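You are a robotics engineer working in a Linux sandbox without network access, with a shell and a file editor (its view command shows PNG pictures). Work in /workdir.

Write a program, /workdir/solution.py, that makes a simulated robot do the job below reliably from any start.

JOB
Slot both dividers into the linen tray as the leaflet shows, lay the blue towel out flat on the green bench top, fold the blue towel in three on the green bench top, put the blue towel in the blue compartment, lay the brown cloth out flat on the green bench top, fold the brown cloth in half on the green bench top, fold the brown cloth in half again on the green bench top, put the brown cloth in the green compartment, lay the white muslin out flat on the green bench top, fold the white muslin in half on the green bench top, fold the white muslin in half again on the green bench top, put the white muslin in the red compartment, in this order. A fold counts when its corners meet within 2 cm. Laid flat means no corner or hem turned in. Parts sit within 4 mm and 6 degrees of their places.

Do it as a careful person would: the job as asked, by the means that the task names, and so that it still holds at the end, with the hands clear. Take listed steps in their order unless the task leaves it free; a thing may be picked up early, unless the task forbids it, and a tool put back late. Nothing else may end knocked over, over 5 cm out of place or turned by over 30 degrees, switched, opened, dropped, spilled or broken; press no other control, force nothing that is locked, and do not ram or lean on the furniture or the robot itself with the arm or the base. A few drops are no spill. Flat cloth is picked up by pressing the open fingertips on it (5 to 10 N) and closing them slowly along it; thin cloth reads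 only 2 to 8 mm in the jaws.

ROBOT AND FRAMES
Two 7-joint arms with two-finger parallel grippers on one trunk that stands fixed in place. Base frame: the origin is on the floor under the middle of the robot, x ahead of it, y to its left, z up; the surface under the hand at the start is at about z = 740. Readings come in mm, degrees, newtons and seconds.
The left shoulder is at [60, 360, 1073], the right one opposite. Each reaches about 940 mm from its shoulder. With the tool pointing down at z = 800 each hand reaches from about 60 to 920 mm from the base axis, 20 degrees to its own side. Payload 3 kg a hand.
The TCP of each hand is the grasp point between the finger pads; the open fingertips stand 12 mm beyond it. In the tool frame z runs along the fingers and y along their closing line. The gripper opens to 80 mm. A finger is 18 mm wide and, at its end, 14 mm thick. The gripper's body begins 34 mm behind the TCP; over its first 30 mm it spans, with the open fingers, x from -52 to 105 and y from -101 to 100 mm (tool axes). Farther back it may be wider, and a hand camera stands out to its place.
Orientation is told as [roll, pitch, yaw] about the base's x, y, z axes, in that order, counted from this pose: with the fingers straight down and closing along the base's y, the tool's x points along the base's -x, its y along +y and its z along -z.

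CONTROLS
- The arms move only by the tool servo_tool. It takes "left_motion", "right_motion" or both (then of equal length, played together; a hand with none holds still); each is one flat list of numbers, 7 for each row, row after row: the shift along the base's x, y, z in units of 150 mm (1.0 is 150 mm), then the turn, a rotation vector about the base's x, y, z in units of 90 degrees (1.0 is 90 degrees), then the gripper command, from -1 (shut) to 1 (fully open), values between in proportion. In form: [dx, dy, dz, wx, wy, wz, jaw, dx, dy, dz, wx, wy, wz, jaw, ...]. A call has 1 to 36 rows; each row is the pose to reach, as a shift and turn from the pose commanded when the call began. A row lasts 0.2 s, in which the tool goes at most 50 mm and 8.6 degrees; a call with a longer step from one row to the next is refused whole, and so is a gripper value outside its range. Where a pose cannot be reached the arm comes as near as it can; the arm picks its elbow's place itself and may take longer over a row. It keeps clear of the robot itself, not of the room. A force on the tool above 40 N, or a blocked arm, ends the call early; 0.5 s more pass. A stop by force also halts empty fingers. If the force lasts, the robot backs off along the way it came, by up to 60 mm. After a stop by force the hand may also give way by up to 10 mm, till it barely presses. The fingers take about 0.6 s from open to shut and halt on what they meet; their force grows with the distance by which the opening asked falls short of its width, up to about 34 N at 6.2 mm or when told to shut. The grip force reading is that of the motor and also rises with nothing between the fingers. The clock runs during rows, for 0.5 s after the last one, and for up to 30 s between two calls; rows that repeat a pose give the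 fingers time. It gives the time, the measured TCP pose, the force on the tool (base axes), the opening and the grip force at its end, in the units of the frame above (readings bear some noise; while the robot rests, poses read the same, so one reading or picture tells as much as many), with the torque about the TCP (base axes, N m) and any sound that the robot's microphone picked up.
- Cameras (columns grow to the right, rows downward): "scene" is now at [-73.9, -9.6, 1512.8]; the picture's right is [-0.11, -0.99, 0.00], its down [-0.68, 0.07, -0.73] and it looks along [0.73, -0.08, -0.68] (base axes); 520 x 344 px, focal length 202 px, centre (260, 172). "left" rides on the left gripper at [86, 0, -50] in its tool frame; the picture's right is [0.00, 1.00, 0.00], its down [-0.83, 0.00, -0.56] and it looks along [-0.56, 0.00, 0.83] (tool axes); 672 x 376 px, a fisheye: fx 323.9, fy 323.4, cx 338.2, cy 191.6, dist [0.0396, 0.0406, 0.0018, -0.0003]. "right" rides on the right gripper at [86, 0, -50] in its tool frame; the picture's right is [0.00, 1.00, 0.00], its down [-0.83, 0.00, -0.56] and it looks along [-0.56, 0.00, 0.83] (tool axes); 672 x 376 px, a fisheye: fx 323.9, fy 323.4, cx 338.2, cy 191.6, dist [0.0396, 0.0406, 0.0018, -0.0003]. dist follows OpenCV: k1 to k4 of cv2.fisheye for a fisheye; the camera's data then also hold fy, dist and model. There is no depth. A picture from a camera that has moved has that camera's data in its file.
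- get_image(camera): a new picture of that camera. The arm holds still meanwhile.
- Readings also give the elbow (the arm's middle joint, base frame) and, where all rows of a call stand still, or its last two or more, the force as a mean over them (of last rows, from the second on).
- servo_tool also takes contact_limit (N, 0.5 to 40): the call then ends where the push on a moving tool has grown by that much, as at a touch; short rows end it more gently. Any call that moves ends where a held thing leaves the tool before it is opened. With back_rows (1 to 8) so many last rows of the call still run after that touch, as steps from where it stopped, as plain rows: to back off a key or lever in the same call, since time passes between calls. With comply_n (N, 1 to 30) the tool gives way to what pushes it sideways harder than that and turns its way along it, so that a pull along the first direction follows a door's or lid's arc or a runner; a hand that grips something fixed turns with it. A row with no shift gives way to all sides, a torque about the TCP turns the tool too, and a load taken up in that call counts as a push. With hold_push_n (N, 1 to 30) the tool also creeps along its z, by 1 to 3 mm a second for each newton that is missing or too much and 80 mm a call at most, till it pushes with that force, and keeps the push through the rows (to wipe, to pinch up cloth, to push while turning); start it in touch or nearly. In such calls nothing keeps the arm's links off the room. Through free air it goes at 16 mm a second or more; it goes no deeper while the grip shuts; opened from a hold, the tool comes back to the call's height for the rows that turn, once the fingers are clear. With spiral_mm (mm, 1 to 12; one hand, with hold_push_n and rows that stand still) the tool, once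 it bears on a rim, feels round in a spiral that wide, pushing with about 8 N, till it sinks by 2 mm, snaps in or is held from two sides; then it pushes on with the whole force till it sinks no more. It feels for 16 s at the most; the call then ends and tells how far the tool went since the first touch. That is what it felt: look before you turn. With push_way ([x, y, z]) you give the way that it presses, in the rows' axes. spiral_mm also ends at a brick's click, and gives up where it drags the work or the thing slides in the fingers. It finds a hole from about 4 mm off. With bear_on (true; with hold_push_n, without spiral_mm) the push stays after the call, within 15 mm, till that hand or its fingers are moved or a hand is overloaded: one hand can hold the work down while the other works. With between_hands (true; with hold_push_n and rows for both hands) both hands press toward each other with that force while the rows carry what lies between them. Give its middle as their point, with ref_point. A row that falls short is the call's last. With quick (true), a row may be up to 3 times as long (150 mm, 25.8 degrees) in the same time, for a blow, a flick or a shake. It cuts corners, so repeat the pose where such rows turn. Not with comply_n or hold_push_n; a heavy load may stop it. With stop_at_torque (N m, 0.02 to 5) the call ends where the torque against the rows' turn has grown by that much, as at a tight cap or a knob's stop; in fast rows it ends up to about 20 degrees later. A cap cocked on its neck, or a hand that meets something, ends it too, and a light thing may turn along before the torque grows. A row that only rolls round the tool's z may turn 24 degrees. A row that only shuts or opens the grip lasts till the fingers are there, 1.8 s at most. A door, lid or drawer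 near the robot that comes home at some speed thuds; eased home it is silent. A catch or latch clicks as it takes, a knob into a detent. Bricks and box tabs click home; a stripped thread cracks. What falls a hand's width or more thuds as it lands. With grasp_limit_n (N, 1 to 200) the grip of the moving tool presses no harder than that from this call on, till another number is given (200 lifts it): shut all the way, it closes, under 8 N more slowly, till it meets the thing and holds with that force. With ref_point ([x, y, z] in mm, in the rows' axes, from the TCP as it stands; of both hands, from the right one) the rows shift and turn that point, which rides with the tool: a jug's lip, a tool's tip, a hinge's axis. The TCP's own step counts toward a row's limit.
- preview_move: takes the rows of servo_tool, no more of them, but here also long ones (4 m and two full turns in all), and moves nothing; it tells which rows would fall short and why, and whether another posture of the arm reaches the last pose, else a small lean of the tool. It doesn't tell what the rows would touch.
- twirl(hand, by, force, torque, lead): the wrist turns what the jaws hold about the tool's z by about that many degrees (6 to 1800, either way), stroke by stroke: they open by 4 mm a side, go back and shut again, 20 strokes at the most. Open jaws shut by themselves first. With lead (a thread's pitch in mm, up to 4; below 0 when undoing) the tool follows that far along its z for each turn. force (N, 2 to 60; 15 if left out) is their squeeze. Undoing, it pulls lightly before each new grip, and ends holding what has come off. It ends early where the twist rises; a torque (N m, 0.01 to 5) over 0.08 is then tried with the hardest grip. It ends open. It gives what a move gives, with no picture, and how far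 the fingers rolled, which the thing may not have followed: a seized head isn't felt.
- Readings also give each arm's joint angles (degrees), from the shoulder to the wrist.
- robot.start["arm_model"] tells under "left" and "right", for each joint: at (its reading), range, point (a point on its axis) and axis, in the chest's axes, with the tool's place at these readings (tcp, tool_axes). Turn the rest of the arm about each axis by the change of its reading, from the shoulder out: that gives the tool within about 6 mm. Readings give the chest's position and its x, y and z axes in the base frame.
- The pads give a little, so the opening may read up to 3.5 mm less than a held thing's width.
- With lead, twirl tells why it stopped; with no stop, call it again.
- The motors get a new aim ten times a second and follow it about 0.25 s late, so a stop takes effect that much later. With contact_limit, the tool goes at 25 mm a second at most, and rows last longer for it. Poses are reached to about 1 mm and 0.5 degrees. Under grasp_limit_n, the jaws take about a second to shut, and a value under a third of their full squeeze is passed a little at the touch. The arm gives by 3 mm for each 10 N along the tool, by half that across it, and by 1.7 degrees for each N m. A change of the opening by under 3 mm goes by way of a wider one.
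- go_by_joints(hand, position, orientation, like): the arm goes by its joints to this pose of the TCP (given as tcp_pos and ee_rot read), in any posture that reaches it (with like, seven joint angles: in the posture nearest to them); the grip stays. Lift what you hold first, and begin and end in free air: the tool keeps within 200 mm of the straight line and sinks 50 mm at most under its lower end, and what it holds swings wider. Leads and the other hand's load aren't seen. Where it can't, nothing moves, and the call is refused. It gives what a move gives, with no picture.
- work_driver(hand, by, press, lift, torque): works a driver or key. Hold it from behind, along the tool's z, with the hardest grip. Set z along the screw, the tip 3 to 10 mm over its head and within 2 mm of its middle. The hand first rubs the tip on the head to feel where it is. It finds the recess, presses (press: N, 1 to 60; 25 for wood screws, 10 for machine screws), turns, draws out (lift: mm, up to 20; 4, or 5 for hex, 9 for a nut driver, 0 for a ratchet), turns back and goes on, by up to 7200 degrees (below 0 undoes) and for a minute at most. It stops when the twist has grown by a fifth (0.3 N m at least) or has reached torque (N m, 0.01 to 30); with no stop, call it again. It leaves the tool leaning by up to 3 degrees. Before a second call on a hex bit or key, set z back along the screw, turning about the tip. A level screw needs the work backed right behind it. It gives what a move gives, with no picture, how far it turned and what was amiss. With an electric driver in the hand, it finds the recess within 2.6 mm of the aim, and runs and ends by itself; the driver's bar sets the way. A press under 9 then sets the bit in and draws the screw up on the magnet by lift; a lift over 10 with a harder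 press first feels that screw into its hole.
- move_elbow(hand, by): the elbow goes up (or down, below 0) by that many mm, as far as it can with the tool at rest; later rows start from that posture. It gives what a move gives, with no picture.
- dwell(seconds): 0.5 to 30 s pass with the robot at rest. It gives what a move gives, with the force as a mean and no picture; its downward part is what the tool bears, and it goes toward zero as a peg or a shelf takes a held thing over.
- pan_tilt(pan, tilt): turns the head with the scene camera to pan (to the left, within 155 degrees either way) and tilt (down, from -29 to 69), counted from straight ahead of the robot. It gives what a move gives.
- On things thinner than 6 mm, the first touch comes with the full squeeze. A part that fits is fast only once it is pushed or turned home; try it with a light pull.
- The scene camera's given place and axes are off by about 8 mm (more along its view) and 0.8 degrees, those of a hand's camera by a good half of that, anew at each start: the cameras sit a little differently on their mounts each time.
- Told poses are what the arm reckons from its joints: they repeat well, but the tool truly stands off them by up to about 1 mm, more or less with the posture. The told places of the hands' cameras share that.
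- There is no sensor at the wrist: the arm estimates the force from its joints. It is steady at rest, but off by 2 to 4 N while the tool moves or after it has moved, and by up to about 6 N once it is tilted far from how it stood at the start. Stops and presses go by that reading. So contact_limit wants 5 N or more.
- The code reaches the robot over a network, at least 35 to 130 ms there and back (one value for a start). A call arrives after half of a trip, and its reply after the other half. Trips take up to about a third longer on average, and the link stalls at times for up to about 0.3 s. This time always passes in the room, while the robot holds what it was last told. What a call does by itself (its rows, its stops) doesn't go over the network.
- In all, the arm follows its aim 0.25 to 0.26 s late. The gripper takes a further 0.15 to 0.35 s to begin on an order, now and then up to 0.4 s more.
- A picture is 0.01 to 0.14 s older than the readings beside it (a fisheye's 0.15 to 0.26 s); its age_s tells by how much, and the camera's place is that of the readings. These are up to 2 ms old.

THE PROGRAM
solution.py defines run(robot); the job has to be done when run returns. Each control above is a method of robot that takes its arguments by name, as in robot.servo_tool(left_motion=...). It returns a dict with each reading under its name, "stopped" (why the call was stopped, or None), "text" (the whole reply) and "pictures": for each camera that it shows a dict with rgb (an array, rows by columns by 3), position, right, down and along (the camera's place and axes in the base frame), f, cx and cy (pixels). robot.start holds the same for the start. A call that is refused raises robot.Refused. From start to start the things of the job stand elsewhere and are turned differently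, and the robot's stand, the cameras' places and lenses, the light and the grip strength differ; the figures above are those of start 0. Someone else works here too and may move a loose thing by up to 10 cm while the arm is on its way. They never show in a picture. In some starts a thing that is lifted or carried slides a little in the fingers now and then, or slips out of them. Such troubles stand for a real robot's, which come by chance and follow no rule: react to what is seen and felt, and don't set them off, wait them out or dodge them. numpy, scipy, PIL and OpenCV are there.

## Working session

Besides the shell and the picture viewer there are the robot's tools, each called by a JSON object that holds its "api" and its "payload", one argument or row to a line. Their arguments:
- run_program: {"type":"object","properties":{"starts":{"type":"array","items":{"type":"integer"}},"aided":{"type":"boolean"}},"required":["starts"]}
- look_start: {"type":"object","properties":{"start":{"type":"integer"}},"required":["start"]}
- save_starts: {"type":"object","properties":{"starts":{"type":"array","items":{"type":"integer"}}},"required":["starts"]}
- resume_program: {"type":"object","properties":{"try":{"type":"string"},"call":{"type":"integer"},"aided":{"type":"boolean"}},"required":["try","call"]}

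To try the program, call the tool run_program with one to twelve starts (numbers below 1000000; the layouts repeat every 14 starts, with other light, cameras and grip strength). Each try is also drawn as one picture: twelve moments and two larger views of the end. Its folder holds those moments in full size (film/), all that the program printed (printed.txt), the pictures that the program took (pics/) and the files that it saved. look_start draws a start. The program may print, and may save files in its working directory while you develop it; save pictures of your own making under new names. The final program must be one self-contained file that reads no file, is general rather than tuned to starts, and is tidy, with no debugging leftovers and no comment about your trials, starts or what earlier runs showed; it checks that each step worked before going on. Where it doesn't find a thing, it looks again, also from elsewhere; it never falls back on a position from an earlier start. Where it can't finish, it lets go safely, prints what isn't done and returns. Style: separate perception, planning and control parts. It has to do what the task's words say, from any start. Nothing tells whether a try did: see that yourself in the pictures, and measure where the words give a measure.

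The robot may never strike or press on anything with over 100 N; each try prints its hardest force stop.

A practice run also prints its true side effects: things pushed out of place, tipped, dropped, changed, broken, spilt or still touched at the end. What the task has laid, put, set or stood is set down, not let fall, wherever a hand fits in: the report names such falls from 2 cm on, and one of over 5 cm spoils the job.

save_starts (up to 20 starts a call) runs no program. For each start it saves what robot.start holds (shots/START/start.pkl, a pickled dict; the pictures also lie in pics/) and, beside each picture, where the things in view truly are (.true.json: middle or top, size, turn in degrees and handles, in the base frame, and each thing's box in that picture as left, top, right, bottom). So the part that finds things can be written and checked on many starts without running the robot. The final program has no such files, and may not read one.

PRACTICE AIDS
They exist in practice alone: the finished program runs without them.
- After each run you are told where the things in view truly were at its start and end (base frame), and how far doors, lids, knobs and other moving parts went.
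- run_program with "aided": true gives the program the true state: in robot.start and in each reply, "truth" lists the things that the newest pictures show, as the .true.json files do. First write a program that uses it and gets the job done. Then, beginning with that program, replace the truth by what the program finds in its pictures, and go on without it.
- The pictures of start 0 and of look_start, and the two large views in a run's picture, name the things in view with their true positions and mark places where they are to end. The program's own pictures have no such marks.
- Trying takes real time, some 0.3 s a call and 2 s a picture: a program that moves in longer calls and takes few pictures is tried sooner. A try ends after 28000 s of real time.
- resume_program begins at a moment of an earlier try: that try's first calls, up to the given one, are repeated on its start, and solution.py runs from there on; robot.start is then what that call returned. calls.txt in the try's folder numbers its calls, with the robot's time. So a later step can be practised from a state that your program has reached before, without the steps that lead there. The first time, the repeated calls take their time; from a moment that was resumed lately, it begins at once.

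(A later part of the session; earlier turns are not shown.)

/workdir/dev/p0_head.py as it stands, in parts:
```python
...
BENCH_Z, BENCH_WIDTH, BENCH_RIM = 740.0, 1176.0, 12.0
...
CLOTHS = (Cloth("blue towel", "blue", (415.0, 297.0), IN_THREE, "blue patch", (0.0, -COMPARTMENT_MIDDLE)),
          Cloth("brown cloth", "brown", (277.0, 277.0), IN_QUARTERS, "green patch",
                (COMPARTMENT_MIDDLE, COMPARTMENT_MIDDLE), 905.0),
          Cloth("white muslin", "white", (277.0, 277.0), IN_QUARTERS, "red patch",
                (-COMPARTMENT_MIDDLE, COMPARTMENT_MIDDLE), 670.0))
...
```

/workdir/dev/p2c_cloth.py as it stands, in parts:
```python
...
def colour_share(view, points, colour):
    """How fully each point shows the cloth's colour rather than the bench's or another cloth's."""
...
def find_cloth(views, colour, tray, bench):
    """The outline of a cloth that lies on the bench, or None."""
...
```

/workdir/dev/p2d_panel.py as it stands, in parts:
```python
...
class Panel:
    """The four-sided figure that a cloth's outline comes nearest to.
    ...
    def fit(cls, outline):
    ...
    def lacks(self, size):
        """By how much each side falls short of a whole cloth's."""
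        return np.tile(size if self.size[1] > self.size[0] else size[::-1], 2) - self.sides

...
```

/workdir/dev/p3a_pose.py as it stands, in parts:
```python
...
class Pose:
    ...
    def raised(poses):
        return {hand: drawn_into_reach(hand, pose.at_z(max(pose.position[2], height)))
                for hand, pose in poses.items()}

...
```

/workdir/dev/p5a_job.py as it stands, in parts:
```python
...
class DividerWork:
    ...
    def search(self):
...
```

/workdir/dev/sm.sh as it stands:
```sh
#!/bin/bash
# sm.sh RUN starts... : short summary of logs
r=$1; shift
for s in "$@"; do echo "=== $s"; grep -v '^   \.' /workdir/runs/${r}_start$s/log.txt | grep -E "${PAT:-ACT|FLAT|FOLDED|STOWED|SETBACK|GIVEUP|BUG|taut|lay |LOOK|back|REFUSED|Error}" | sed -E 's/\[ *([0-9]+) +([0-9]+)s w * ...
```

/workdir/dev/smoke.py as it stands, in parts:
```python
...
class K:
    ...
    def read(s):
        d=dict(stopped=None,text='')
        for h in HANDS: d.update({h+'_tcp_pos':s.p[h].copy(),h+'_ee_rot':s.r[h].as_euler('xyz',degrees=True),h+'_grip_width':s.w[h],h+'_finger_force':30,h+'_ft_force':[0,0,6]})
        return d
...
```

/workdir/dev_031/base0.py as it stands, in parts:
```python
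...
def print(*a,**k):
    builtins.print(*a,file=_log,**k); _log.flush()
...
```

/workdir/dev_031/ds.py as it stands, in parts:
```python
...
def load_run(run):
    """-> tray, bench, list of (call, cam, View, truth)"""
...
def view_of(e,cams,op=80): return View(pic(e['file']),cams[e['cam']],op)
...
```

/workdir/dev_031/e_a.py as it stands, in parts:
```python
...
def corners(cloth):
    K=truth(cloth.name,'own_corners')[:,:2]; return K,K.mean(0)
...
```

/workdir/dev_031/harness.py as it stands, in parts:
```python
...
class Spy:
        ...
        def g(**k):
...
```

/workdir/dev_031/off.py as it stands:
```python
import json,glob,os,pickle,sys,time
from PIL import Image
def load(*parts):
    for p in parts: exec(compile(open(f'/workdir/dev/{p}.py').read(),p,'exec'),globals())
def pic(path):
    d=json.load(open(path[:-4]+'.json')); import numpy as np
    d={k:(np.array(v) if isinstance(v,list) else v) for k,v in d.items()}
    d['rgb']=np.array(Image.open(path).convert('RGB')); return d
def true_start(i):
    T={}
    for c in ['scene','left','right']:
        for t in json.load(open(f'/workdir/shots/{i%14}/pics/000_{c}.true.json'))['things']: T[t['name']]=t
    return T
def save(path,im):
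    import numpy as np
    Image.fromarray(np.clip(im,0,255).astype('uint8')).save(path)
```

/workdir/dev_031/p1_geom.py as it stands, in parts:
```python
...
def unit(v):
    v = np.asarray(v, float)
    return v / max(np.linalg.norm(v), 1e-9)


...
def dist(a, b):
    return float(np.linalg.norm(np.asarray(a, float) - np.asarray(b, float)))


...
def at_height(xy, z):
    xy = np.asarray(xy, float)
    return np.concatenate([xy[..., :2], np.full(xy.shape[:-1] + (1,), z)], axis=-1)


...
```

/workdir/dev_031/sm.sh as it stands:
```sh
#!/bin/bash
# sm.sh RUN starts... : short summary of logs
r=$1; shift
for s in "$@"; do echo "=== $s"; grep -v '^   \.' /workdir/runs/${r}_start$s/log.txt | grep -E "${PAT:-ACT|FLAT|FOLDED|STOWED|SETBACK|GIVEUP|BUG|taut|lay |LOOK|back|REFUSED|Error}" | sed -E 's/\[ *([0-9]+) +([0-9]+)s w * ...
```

View /workdir/v/m.png

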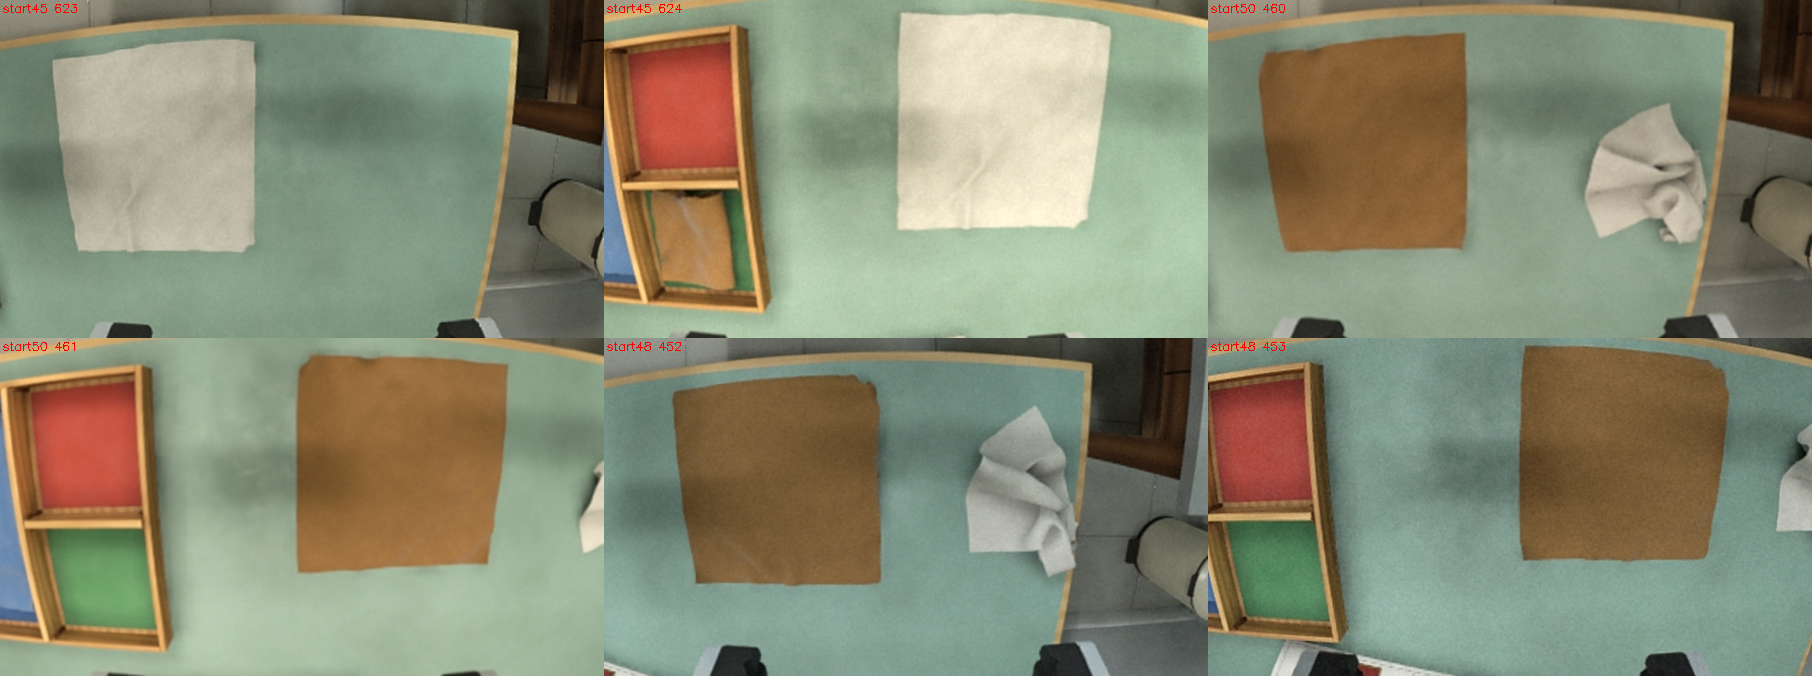

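```bash
cd /workdir; cat > dev/t_ear.py <<'EOF'
exec(open('/workdir/dev/ds.py').read())
load(*[os.path.basename(f)[:-3] for f in sorted(glob.glob('/workdir/dev/p[0-4]*.py'))])
import re
from multiprocessing import Pool
np.set_printoptions(precision=0,suppress=True,linewidth=220)
def log(*a): pass
def missing(view,colour,corner,u,v):
    steps=np.arange(-14,56,1.0)
    a,b=np.meshgrid(steps,steps,indexing='ij')
    share=colour_share(view,at_height(corner+a[...,None]*u+b[...,None]*v,BENCH_Z+1),colour)[0]
    full=np.median(share[(a>20)&(b>20)])
    inside=(ndimage.gaussian_filter(share,1.0)>0.5*full)
    inside=ndimage.binary_fill_holes(inside)
    # edges
    far=(steps>22)&(steps<46); near=steps<16
    eb=16-inside[far][:,near].sum(1); ea=16-inside[near][:,far].sum(0)
    a0,b0=np.median(ea),np.median(eb)
    depth=(a-a0)+(b-b0)
    tri=(a>=a0)&(b>=b0)&(depth<26)
    d=np.sort(depth[inside&(a>a0-4)&(b>b0-4)])
    return (tri&~inside).sum(), (d[6] if len(d)>6 else 40)
def work(d):
    out=[]; tray,bench,cams,es=load_run(d); by={e['call']:e for e in es}
    for l in open(d+'/log.txt'):
        m=re.match(r'\[ *(\d+) +(\d+)s w *\d+\] LOOK (\w+) area ([\d.]+)',l)
        if not m or float(m[4])<0.94: continue
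        col=m[3]; n=int(m[1]); a,b=by[n-1],by[n]
        cloth=[c for c in CLOTHS if c.colour==col][0]
        vs=[view_of(a,cams),view_of(b,cams)]
        o=find_cloth(vs,col,tray,bench); p=Panel.fit(o)
        if p.lacks(cloth.size).max()>16 or p.waviness>16 or p.corners[:,0].min()<548: continue
        K=np.array((b['truth'].get(cloth.name) or a['truth'][cloth.name])['own_corners'])
        for k,c in enumerate(p.corners):
            j=np.argmin(np.linalg.norm(K[:,:2]-c,axis=1))
            u,v=unit(p.corners[(k+1)%4]-c),unit(p.corners[k-1]-c)
            ms=[missing(w,col,c,u,v) for w in vs]
            out.append((d[-11:],n,col,k,dist(K[j,:2],c),K[j,2]-741,p.gaps[k],*ms[0],*ms[1]))
    return out
R=sum(Pool(8).map(work,sorted(glob.glob('/workdir/runs/03[35]_start*'))),[])
pickle.dump(R,open('/tmp/ear.pkl','wb'))
A=np.array([r[4:] for r in R]); off,z,gap,m1,d1,m2,d2=A.T
bad=(off>16)&(z<8); good=(off<11)&(z<8); raised=(z>=8)
print(len(A),bad.sum(),good.sum(),raised.sum())
for name,f in (('gap',gap),('min area',np.minimum(m1,m2)),('mean area',(m1+m2)/2),('min d',np.minimum(d1,d2)),('mean d',(d1+d2)/2)):
    print(name,'good',np.percentile(f[good],[50,90,97,99,100]).round(1),'bad',np.percentile(f[bad],[0,5,10,25,50]).round(1),'raised',np.percentile(f[raised],[25,50,75,90]).round(1))
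for r in R:
    if (r[4]>15 and r[6]<17) or (r[4]<=15 and min(r[7],r[9])>60): print(r[:4],np.array(r[4:]))
EOF
nproc; time python3 dev/t_ear.py
```

```text
2
356 12 268 66
gap good [ 6.  9. 11. 11. 14.] bad [10. 10. 10. 11. 15.] raised [ 6.  9. 12. 14.]
min area good [ 30.  85. 116. 140. 179.] bad [ 58.  68.  77. 104. 178.] raised [ 15.  41.  98. 149.]
mean area good [ 39. 100. 126. 165. 221.] bad [ 68.  80.  93. 138. 183.] raised [ 38.  69. 110. 176.]
min d good [ 5.  8. 10. 11. 14.] bad [ 9.  9.  9. 10. 12.] raised [ 1.  3.  9. 13.]
mean d good [ 5.  9. 11. 12. 16.] bad [10. 11. 11. 12. 14.] raised [ 3.  6. 11. 14.]
('033_start14', 107, 'blue', 3) [  5.   0.   8. 128.  12. 102.  11.]
('033_start14', 289, 'brown', 0) [  6.  11.   8. 126.  10.  69.   5.]
('033_start14', 289, 'brown', 2) [  4.   0.   8. 139.  11. 102.   9.]
('033_start14', 289, 'brown', 3) [  6.   2.   7. 132.  11.  95.   9.]
('033_start14', 479, 'white', 0) [ 11.   8.  11. 108.   8.  93.   7.]
('033_start14', 479, 'white', 1) [ 10.   3.   5.  86.   5. 101.   6.]
('033_start14', 479, 'white', 2) [ 18.   1.  10. 173.  11. 171.  12.]
('033_start14', 479, 'white', 3) [ 13.  10.   9. 104.  10.  85.   7.]
('033_start14', 487, 'white', 0) [  9.   9.   8. 115.   9. 116.   8.]
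('033_start14', 487, 'white', 1) [  6.   3.   6.  62.   3. 107.   6.]
('033_start14', 487, 'white', 2) [ 16.   1.   9. 144.  10. 178.  13.]
('033_start14', 487, 'white', 3) [12. 11.  8. 81.  9. 76.  7.]
('033_start15', 402, 'brown', 0) [ 1.  0.  7. 85.  8. 99.  7.]
('033_start15', 410, 'brown', 0) [  2.   0.   7. 101.   9.  84.   6.]
('033_start16', 289, 'brown', 0) [  7.   0.  11.  84.   7. 103.   6.]
('033_start16', 289, 'brown', 1) [  6.   0.  10. 100.  11. 103.   9.]
('033_start16', 289, 'brown', 3) [ 12.   0.  10. 116.  10. 179.  14.]
('033_start16', 469, 'white', 0) [  7.   0.   9.  98.   9. 113.  10.]
('033_start16', 469, 'white', 3) [19. 11. 13. 59.  7. 15.  3.]
('033_start17', 480, 'blue', 2) [ 28.  11.  15. 136.  10. 147.  10.]
('033_start18', 160, 'blue', 3) [ 14.  19.  10. 144.   7.  79.   3.]
('033_start18', 304, 'brown', 1) [ 10.   9.  12. 105.   9. 107.  12.]
('033_start18', 304, 'brown', 2) [ 11.   0.   9. 139.  10. 126.   9.]
('033_start20', 399, 'white', 0) [ 10.   0.  11. 144.  12. 127.  12.]
('033_start20', 399, 'white', 3) [ 23.  19.  16. 265.  21. 208.  15.]
('033_start20', 407, 'white', 0) [  9.   0.  10. 111.  10.  94.  11.]
('033_start20', 570, 'white', 1) [ 12.  11.  14. 187.  15. 221.  16.]
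('033_start20', 669, 'white', 0) [ 10.   0.  10.  95.   9. 125.  12.]
('033_start20', 669, 'white', 2) [19. 11. 11. 45.  9. 72. 12.]
('033_start20', 669, 'white', 3) [ 11.   0.  11. 130.  11. 194.  14.]
('033_start21', 160, 'blue', 2) [  6.   1.   7. 175.  10. 167.  10.]
('033_start21', 422, 'brown', 2) [ 16.   3.  11. 203.  17. 215.  16.]
('033_start22', 403, 'blue', 0) [ 12.  16.  14. 194.  14. 167.  12.]
('033_start23', 134, 'blue', 0) [ 10.   0.  10. 115.  13.  76.  11.]
('033_start23', 316, 'brown', 1) [ 16.  12.  13. 203.  12. 208.  16.]
('033_start23', 324, 'brown', 2) [ 18.  11.  12. 117.  10. 226.  15.]
('033_start23', 332, 'brown', 2) [ 17.  11.  13. 106.   9. 221.  15.]
('033_start23', 488, 'brown', 0) [ 4.  0.  7. 65.  7. 63.  7.]
('033_start23', 488, 'brown', 3) [  9.   0.  11. 179.  14. 263.  19.]
('033_start23', 613, 'white', 3) [ 18.  11.  14. 156.  14. 176.  13.]
('033_start27', 410, 'brown', 0) [ 11.   0.  14. 119.  11. 128.  13.]
('033_start27', 410, 'brown', 2) [  4.   6.   6.  75.   3. 108.   6.]
('033_start27', 418, 'brown', 0) [  9.   0.  11. 127.  11. 124.  12.]
('033_start27', 608, 'white', 1) [  4.   7.   6.  64.   6. 106.   8.]
('033_start27', 608, 'white', 2) [17. 11. 11. 42.  7. 96. 13.]
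('035_start42', 347, 'brown', 2) [ 10.   0.  14. 154.  14.  99.   7.]
('035_start42', 347, 'brown', 3) [ 5.  0.  7. 67.  9. 85.  8.]
('035_start42', 370, 'brown', 2) [  6.   0.   8. 165.  12.  84.   8.]
('035_start42', 564, 'white', 0) [ 15.   9.  10. 164.  15. 103.  13.]
('035_start42', 572, 'white', 0) [ 15.  10.   9. 143.  15.  72.  11.]
('035_start43', 231, 'blue', 2) [  4.   5.   8.  64.   6. 128.  10.]
('035_start43', 244, 'blue', 1) [ 5.  0. 10. 82. 10. 77.  8.]
('035_start43', 244, 'blue', 2) [ 3.  1.  3. 61.  7. 80.  5.]
('035_start43', 618, 'white', 0) [ 17.  22.  16.  54.   8. 149.   7.]
('035_start44', 125, 'blue', 3) [ 5.  0.  5. 64.  7. 66.  7.]
('035_start44', 138, 'blue', 3) [ 4.  0.  7. 61.  7. 68.  8.]
('035_start44', 389, 'brown', 0) [ 13.  10.  13. 131.  13.  76.   9.]
('035_start44', 389, 'brown', 1) [ 18.   1.  16. 169.  12. 113.  10.]
('035_start44', 389, 'brown', 3) [  5.   0.   7. 127.   9. 184.  13.]
('035_start44', 412, 'brown', 0) [ 7.  6. 10. 86.  9. 69.  7.]
('035_start44', 412, 'brown', 3) [  2.   0.   4.  77.   6. 112.   9.]
('035_start45', 116, 'blue', 3) [  9.   0.   7.  65.   7. 125.   9.]
('035_start45', 334, 'brown', 1) [  5.   0.  10. 120.  12. 116.  11.]
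('035_start45', 334, 'brown', 2) [ 15.   8.  12. 100.  13. 122.  15.]
('035_start45', 334, 'brown', 3) [ 8.  0.  8. 85.  9. 80.  9.]
('035_start45', 357, 'brown', 1) [  5.   0.  10. 113.  11.  86.   9.]
('035_start45', 357, 'brown', 3) [ 9.  0.  8. 86.  9. 62.  8.]
('035_start45', 601, 'white', 0) [ 12.   3.  11. 147.  11.  99.  11.]
('035_start45', 601, 'white', 3) [22.  0. 10. 79. 12. 58.  9.]
('035_start45', 624, 'white', 0) [  9.   2.  11. 119.  10.  99.  10.]
('035_start45', 624, 'white', 3) [ 22.   0.  10. 100.  13.  77.  11.]
('035_start45', 703, 'white', 0) [ 22.  10.  14. 129.  15. 128.  15.]
('035_start45', 703, 'white', 3) [12.  7.  7. 68.  1. 82.  2.]
('035_start46', 453, 'brown', 1) [  6.   0.   9. 104.   9.  65.   7.]
('035_start47', 353, 'brown', 2) [  5.   0.   7.  91.   7. 115.   9.]
('035_start47', 369, 'brown', 1) [  3.   0.  10. 115.  11.  94.   7.]
('035_start47', 377, 'brown', 0) [  5.   0.  10. 105.   7. 105.   8.]
('035_start47', 377, 'brown', 2) [ 8.  1.  8. 72.  5. 69.  6.]
('035_start47', 385, 'brown', 0) [ 4.  0.  9. 93.  7. 83.  7.]
('035_start47', 408, 'brown', 0) [ 3.  0.  7. 71.  7. 62.  6.]
('035_start47', 668, 'brown', 2) [  8.   0.   9. 105.  11. 104.  11.]
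('035_start47', 668, 'brown', 3) [ 22.   8.  10. 142.  13. 149.  14.]
('035_start48', 453, 'brown', 0) [ 12.   0.  14. 257.  18. 285.  20.]
('035_start49', 160, 'blue', 2) [  5.   1.   8. 179.  10. 161.  10.]
('035_start50', 397, 'brown', 2) [ 21.   1.  15. 260.  13. 259.  17.]
('035_start50', 397, 'brown', 3) [ 7.  0.  7. 94.  9. 65.  8.]
('035_start50', 422, 'brown', 0) [  4.  15.   7. 144.  12.  63.   4.]
('035_start50', 422, 'brown', 2) [ 26.   0.  16. 262.  17. 285.  20.]
('035_start50', 430, 'brown', 1) [ 17.   0.  16. 247.  17. 302.  21.]
('035_start50', 438, 'brown', 1) [ 15.   0.  15. 238.  17. 277.  20.]
('035_start50', 461, 'brown', 1) [ 20.   0.  14. 189.  15. 194.  18.]
('035_start50', 683, 'white', 0) [ 6.  3.  8. 96.  8. 64.  5.]
('035_start50', 683, 'white', 1) [  5.   0.   6. 101.   7. 113.   9.]
('035_start50', 683, 'white', 3) [ 17.   2.  15. 184.  14. 166.   9.]
('035_start51', 138, 'blue', 0) [  9.   3.   7. 131.  12.  76.   9.]
('035_start51', 589, 'brown', 0) [ 7.  0. 12. 93.  8. 80.  7.]
('035_start51', 627, 'brown', 0) [ 5.  0.  8. 73.  8. 96. 10.]
('035_start51', 627, 'brown', 1) [  3.   0.  10. 134.  11.  96.   8.]
('035_start51', 650, 'brown', 0) [ 4.  0.  8. 71.  8. 71.  9.]
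('035_start53', 299, 'brown', 0) [ 4.  0.  7. 64.  8. 89. 10.]
('035_start53', 299, 'brown', 3) [  8.   7.   7.  92.  10. 148.  11.]
('035_start53', 488, 'white', 0) [ 25.   9.  14. 105.  12.  74.  10.]
real	0m13.172s
user	0m23.591s
sys	0m2.270s
```

```bash
cd /workdir; cat > /tmp/ff.py <<'EOF'
import re,glob,ast,numpy as np
rows=[]
for d in sorted(glob.glob('runs/03[35]_start*')):
    for l in open(d+'/log.txt'):
        m=re.search(r'\[ *(\d+) .*FOLDED (\S+) flaw (\S+) (\[.*?\]) (\[.*?\]) (\[.*?\]) (\[.*\])',l)
        if not m: continue
        size=[float(x) for x in m[4][1:-1].split()]; g=sorted(ast.literal_eval(m[7]))
        kind='blue1' if size[0]>400 else 'blue2' if size[1]>290 else 'sq1' if size[1]>200 else 'sq2'
        err={'blue1':max(abs(g[0]-137),abs(g[1]-137)),'blue2':max(abs(g[0]-135),abs(g[1]-135)),'sq1':g[1],'sq2':g[5]}[kind]
        rows.append((kind,float(m[3]),err,d[5:8]+'_'+d[-2:]))
for k in ('blue1','blue2','sq1','sq2'):
    print(k,' '.join(f"{f:.1f}:{e}{'*' if n[2]=='5' else ''}" for kk,f,e,n in sorted(rows) if kk==k))
EOF
python3 /tmp/ff.py; PAT="ACT|LOOK|taut|lay |SETBACK" W=150 dev/sm.sh 035 44 | awk '$1>523' | head -70
```

```text
blue1 -7.7:8* -7.4:3* -7.4:8 -7.4:12 -5.9:4* -5.9:6 -5.8:3 -5.4:9* -5.4:11* -5.4:13 -5.2:7 -5.1:2 -5.1:9* -5.0:2* -4.2:3* -4.1:9* -3.8:9 -3.4:1 -3.4:6 -3.4:13* -3.4:27 -3.1:7* -3.0:7* -3.0:8* -2.5:35 -2.3:4 -2.1:13* -2.1:14* -1.4:9* -1.0:16 4.5:11 11.3:19*
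blue2 -4.7:6* -4.7:12 -3.7:9* -3.4:11 -3.3:21 -2.9:0 -2.8:6* -2.7:13* -2.6:5* -2.3:3* -2.2:3* -2.2:20 -2.1:3* -2.1:27 -2.0:7* -1.9:10* -1.9:11 -1.6:35 -1.2:3 -1.0:5 -1.0:10* -0.5:5 0.1:14* 0.3:6* 0.6:25 1.0:10* 1.8:23 5.2:47* 6.0:23
sq1 -9.2:16* -8.9:11 -8.4:7 -8.3:11* -7.9:7 -7.7:24 -7.3:5* -6.9:15 -6.5:19* -5.4:6 -5.4:12 -5.4:13* -5.3:11* -5.2:12 -4.9:12 -4.9:22* -3.8:21 -3.5:9 -3.4:5 -3.4:9* -3.4:13 -3.4:22 -3.1:23 -3.0:4* -2.8:21 -2.5:14* -2.2:3* -1.7:20 -1.1:18 -0.4:16* 1.8:21* 6.4:17 11.3:32
sq2 -5.9:18* -5.4:21 -4.5:21 -4.3:7 -4.3:14 -4.3:15 -4.3:16 -4.3:16* -4.1:7* -4.1:11* -4.0:11* -3.7:8 -3.6:10* -3.3:9 -3.1:10 -3.1:19* -3.0:18 -2.9:8 -2.9:13* -2.9:19 -2.9:20 -2.8:15* -1.6:12 -1.3:25 -1.2:15* -1.2:22 2.6:15*
=== 44
529 902s  0.40 [716 266] yaw 22 [184 203 143. 249] gaps [12 31 72 22] wavy 71 T0.41
529 902s ACT 0.13 ('drag', 2)
544 934s  0.29 [714. -42] yaw 31 [298 155 221 50] gaps [0 40. 0 8] wavy 18 T0.29
545 934s ACT 0.25 ('pair', [None, None], 1.0)
552 950s taut 200 [2, 3] T0.19
552 950s lay False 1 860
559 963s  0.34 [864 -93] yaw -22 [335 167 356 34] gaps [1 2. 104 15] wavy 63 T0.34
559 963s ACT 0 ('turn', 75, ([-142, 28. ]))
567 976s  0.33 [722 -64] yaw -21 [335 167 358 30] gaps [1. 7 103 14] wavy 61 T0.34
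568 976s ACT 0.41 ('pair', [2, None], 1.0)
575 993s taut 212 [3, 3] T0.26
575 993s lay True 1 830
582 1005s  0.33 [832 -107] yaw -19 [341 182 365 13] gaps [10 5 107 19] wavy 66 T0.33
582 1005s ACT 0.16 ('turn', 72, ([-106, 46. ]))
590 1019s  0.31 [707 -58] yaw -30 [8 347 169 368] gaps [23. 18. 9 99] wavy 59 T0.34
591 1019s ACT 0.35 ('pair', [None, 0], 1.0)
598 1036s taut 115 [2, 2] T0.24
598 1036s lay False 1 860
605 1050s  0.31 [806 -3] yaw -21 [12 337 166 360] gaps [19 14. 0 96] wavy 61 T0.33
605 1050s ACT 0.15 ('drag', 2)
616 1069s  0.32 [744 -58. ] yaw -0 [292 172 311 40. ] gaps [5 0 91. 12] wavy 57 T0.33
617 1069s ACT 0.29 ('pair', [2, None], 1.0)
624 1097s taut 233 [2, 2] T0.22
624 1097s lay True 1 830
631 1109s  0.34 [834 -112] yaw -25 [326 189 345 12] gaps [18 2 95 24] wavy 62 T0.34
631 1109s ACT 0.15 ('drag', 2)
644 1134s  0.34 [710 -58] yaw -7 [293 109 293 102] gaps [20 8. 60 46. ] wavy 46 T0.36
644 1134s ACT 0.19 ('turn', 51, ([7, -13]))
652 1147s  0.34 [710 -70] yaw 26 [291 118 291 100] gaps [19 6 65 43. ] wavy 46 T0.36
653 1147s ACT 0.57 ('pair', [None, 0], -1.0)
659 1162s taut 321 [2, 2] T0.29
665 1168s  0.38 [721. -54] yaw -5 [367 193 397. 39] gaps [13 19 148 17] wavy 81 T0.4
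666 1168s ACT 0.63 ('pair', [2, 3], 1.0)
672 1181s taut 206 [2, 2] T0.3
672 1181s lay False 1 860
679 1194s  0.49 [819 -108] yaw 37 [80 398 185 383] gaps [8 51 128 0] wavy 84 T0.51
679 1194s ACT 0.35 ('turn', 84, ([-102, 35]))
```

```bash
cd /workdir; awk '/\[29[0-9] /,/\[30[6-9] /' runs/035_start47/log.txt | cut -c1-220 | head -30; grep -h "STOP" runs/035_start*/log.txt | sed -E 's/.*STOP //; s/[0-9.]+/N/g' | cut -c1-90 | sort | uniq -c; grep -h -E "REFUSED|preview|no ironing" runs/035_start*/log.txt | cut -c1-150 | sed -E 's/^\[[^]]*\]//; s/[0-9.]+/N/g' | sort | uniq -c
```

```text
[292   509s w 1335] pinch {'left': (2.5, array([634.9, -20.2, 753.8]), -89, 0), 'right': (2.1, array([ 653.6, -154.8,  753.8]), 101, 0)}
   . 293  511.0 7  l[643.6 -19.3 783.8][ -0.   0. -90.] F[ 0. -0. -0.] w2.5 g41 r[ 643.1 -155.2  783.1][ 0. -0. 90.] F[ 0.  1. -0.] w2.1 g41 
   . 294  512.3 10 {'contact_limit': 6} l[643.2 -15.8 785.4][ -0.   0. -90.] F[ 0. -2.  0.] w2.5 g41 r[ 642.1 -160.2  783.1][ 0. -0. 90.] F[-1.  3.  0.] w2.1 g41 STOP stopped in row 2 (right hand): the force on the tool 
[294   512s w 1346] taut 138 [2.5, 2.1] ([[741, -18, 741], [809, 10, 764], [614, -83, 759], [642, -163, 772]], 0.39, 795.0)
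[294   512s w 1346] lay False -1.0 659
   . 295  515.9 15  l[ 902.6    7.8 1018.9][ 40. -15. -96.] F[ 1. -4. -1.] w2.5 g42 r[ 926.  -137.1 1020.4][-31.  -8.  92.] F[-2.  5.  1.] w2.1 g41 
   . 296  520.3 16  l[659.1   0.3 769.8][-25.   0. -90.] F[ 1. -1.  2.] w2.5 g41 r[ 659.1 -141.3  768.9][25.  0. 90.] F[-2.  2.  1.] w2.1 g41 
   . 297  521.7 1  l[659.2   0.9 769. ][-25.   0. -90.] F[2. 0. 0.] w40.5 g0 r[ 659.3 -141.7  768.5][25.  0. 90.] F[-1.  1.  1.] w39.9 g0 
   . 298  523.1 4  l[659.1   0.9 839.2][-25.   0. -90.] F[ 1.  0. -1.] w40.5 g0 r[ 658.9 -141.9  837.9][25.  0. 90.] F[-1.  1. -0.] w39.9 g0 
   . 299  525.9 11 {'quick': True} l[ 682.6   99.3 1148.1][-0. 16.  0.] F[1. 0. 1.] w80.0 g0 r[ 719.4 -221.9 1149.2][ 0. 16.  0.] F[-0.  1. -0.] w80.0 g0 
[301   526s w 1387] LOOK brown area 0.58 [759.5 -58.9] yaw 4.5 [175.  232.7 207.7 226.1] gaps [ 7.6  3.3  0.7 16. ] wavy 17 ([[872, -162, 745], [825, 66, 748], [637, -71, 742], [658, -145, 759]], 0.58, 773.0)
[301   526s w 1387] tips [([633, -56], 122, 13, None), ([646, -154], 91, 74, None), ([873, -159], 80, 61, 0), ([872, 30], 141, 11, None), ([828, 64], 93, 72, 1), ([657, 21], 118, 16, None)]
[301   526s w 1387] ACT 0.42 ('turn', -89, array([-47.4, -10.2]))
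[301   526s w 1387] shove [-47.4 -10.2] -89 {'left': array([683.2, -13. ]), 'right': array([ 841.6, -106.6])}
   . 302  531.8 19 {'quick': True} l[681.6   1.3 902.8][ -0.   2. -27.] F[1. 0. 0.] w5.9 g0 r[ 838.  -117.4  890.4][ -9.   5. 139.] F[ 0. -1.  1.] w5.9 g0 
[302   532s w 1393] SETBACK the left hand fell short
   . 303  533.3 2  l[681.5   1.2 904.8][ -0.   2. -27.] F[ 0.  0. -0.] w39.9 g0 r[ 838.  -117.9  892.3][ -9.   5. 138.] F[ 0. -2.  1.] w39.9 g0 
   . 304  536.3 12 {'quick': True} l[ 682.3   99.1 1148.7][ 0. 16. -0.] F[ 1.  0. -1.] w79.8 g0 r[ 718.6 -222.  1148.9][-0. 16. -0.] F[-2.  0.  0.] w79.8 g0 
[306   536s w 1399] LOOK brown area 0.58 [759.7 -59. ] yaw 4.4 [173.9 230.8 208.9 229.3] gaps [ 9.8  1.   0.7 15.2] wavy 17 ([[872, -162, 745], [825, 66, 748], [637, -71, 742], [658, -145, 759]], 0.58, 773.0)
     49 stopped in row N (left hand): the force on the tool changed by as much as was asked; the c
      1 stopped in row N (left hand): the force on the tool passed its limit at N N (the readings 
      2 stopped in row N (left hand): the held thing left the tool; the commanded pose is now the 
     85 stopped in row N (right hand): the force on the tool changed by as much as was asked; the 
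      3 stopped in row N (right hand): the force on the tool passed its limit at N N (the readings
      1 stopped in row N (right hand): the held thing left the tool; the commanded pose is now the
      2  preview left hand would fall short: row N, N (row N: the arm would meet the other arm; short by N mm and N degrees; another p
      1  preview left hand would fall short: row N, N, N (row N: the arm would meet the other arm; short by N mm and N degrees; anoth
      1  preview right hand would fall short: row N, N, N, N (row N: joint N at its end (N is at the shoulder); short by N mm and N de
```

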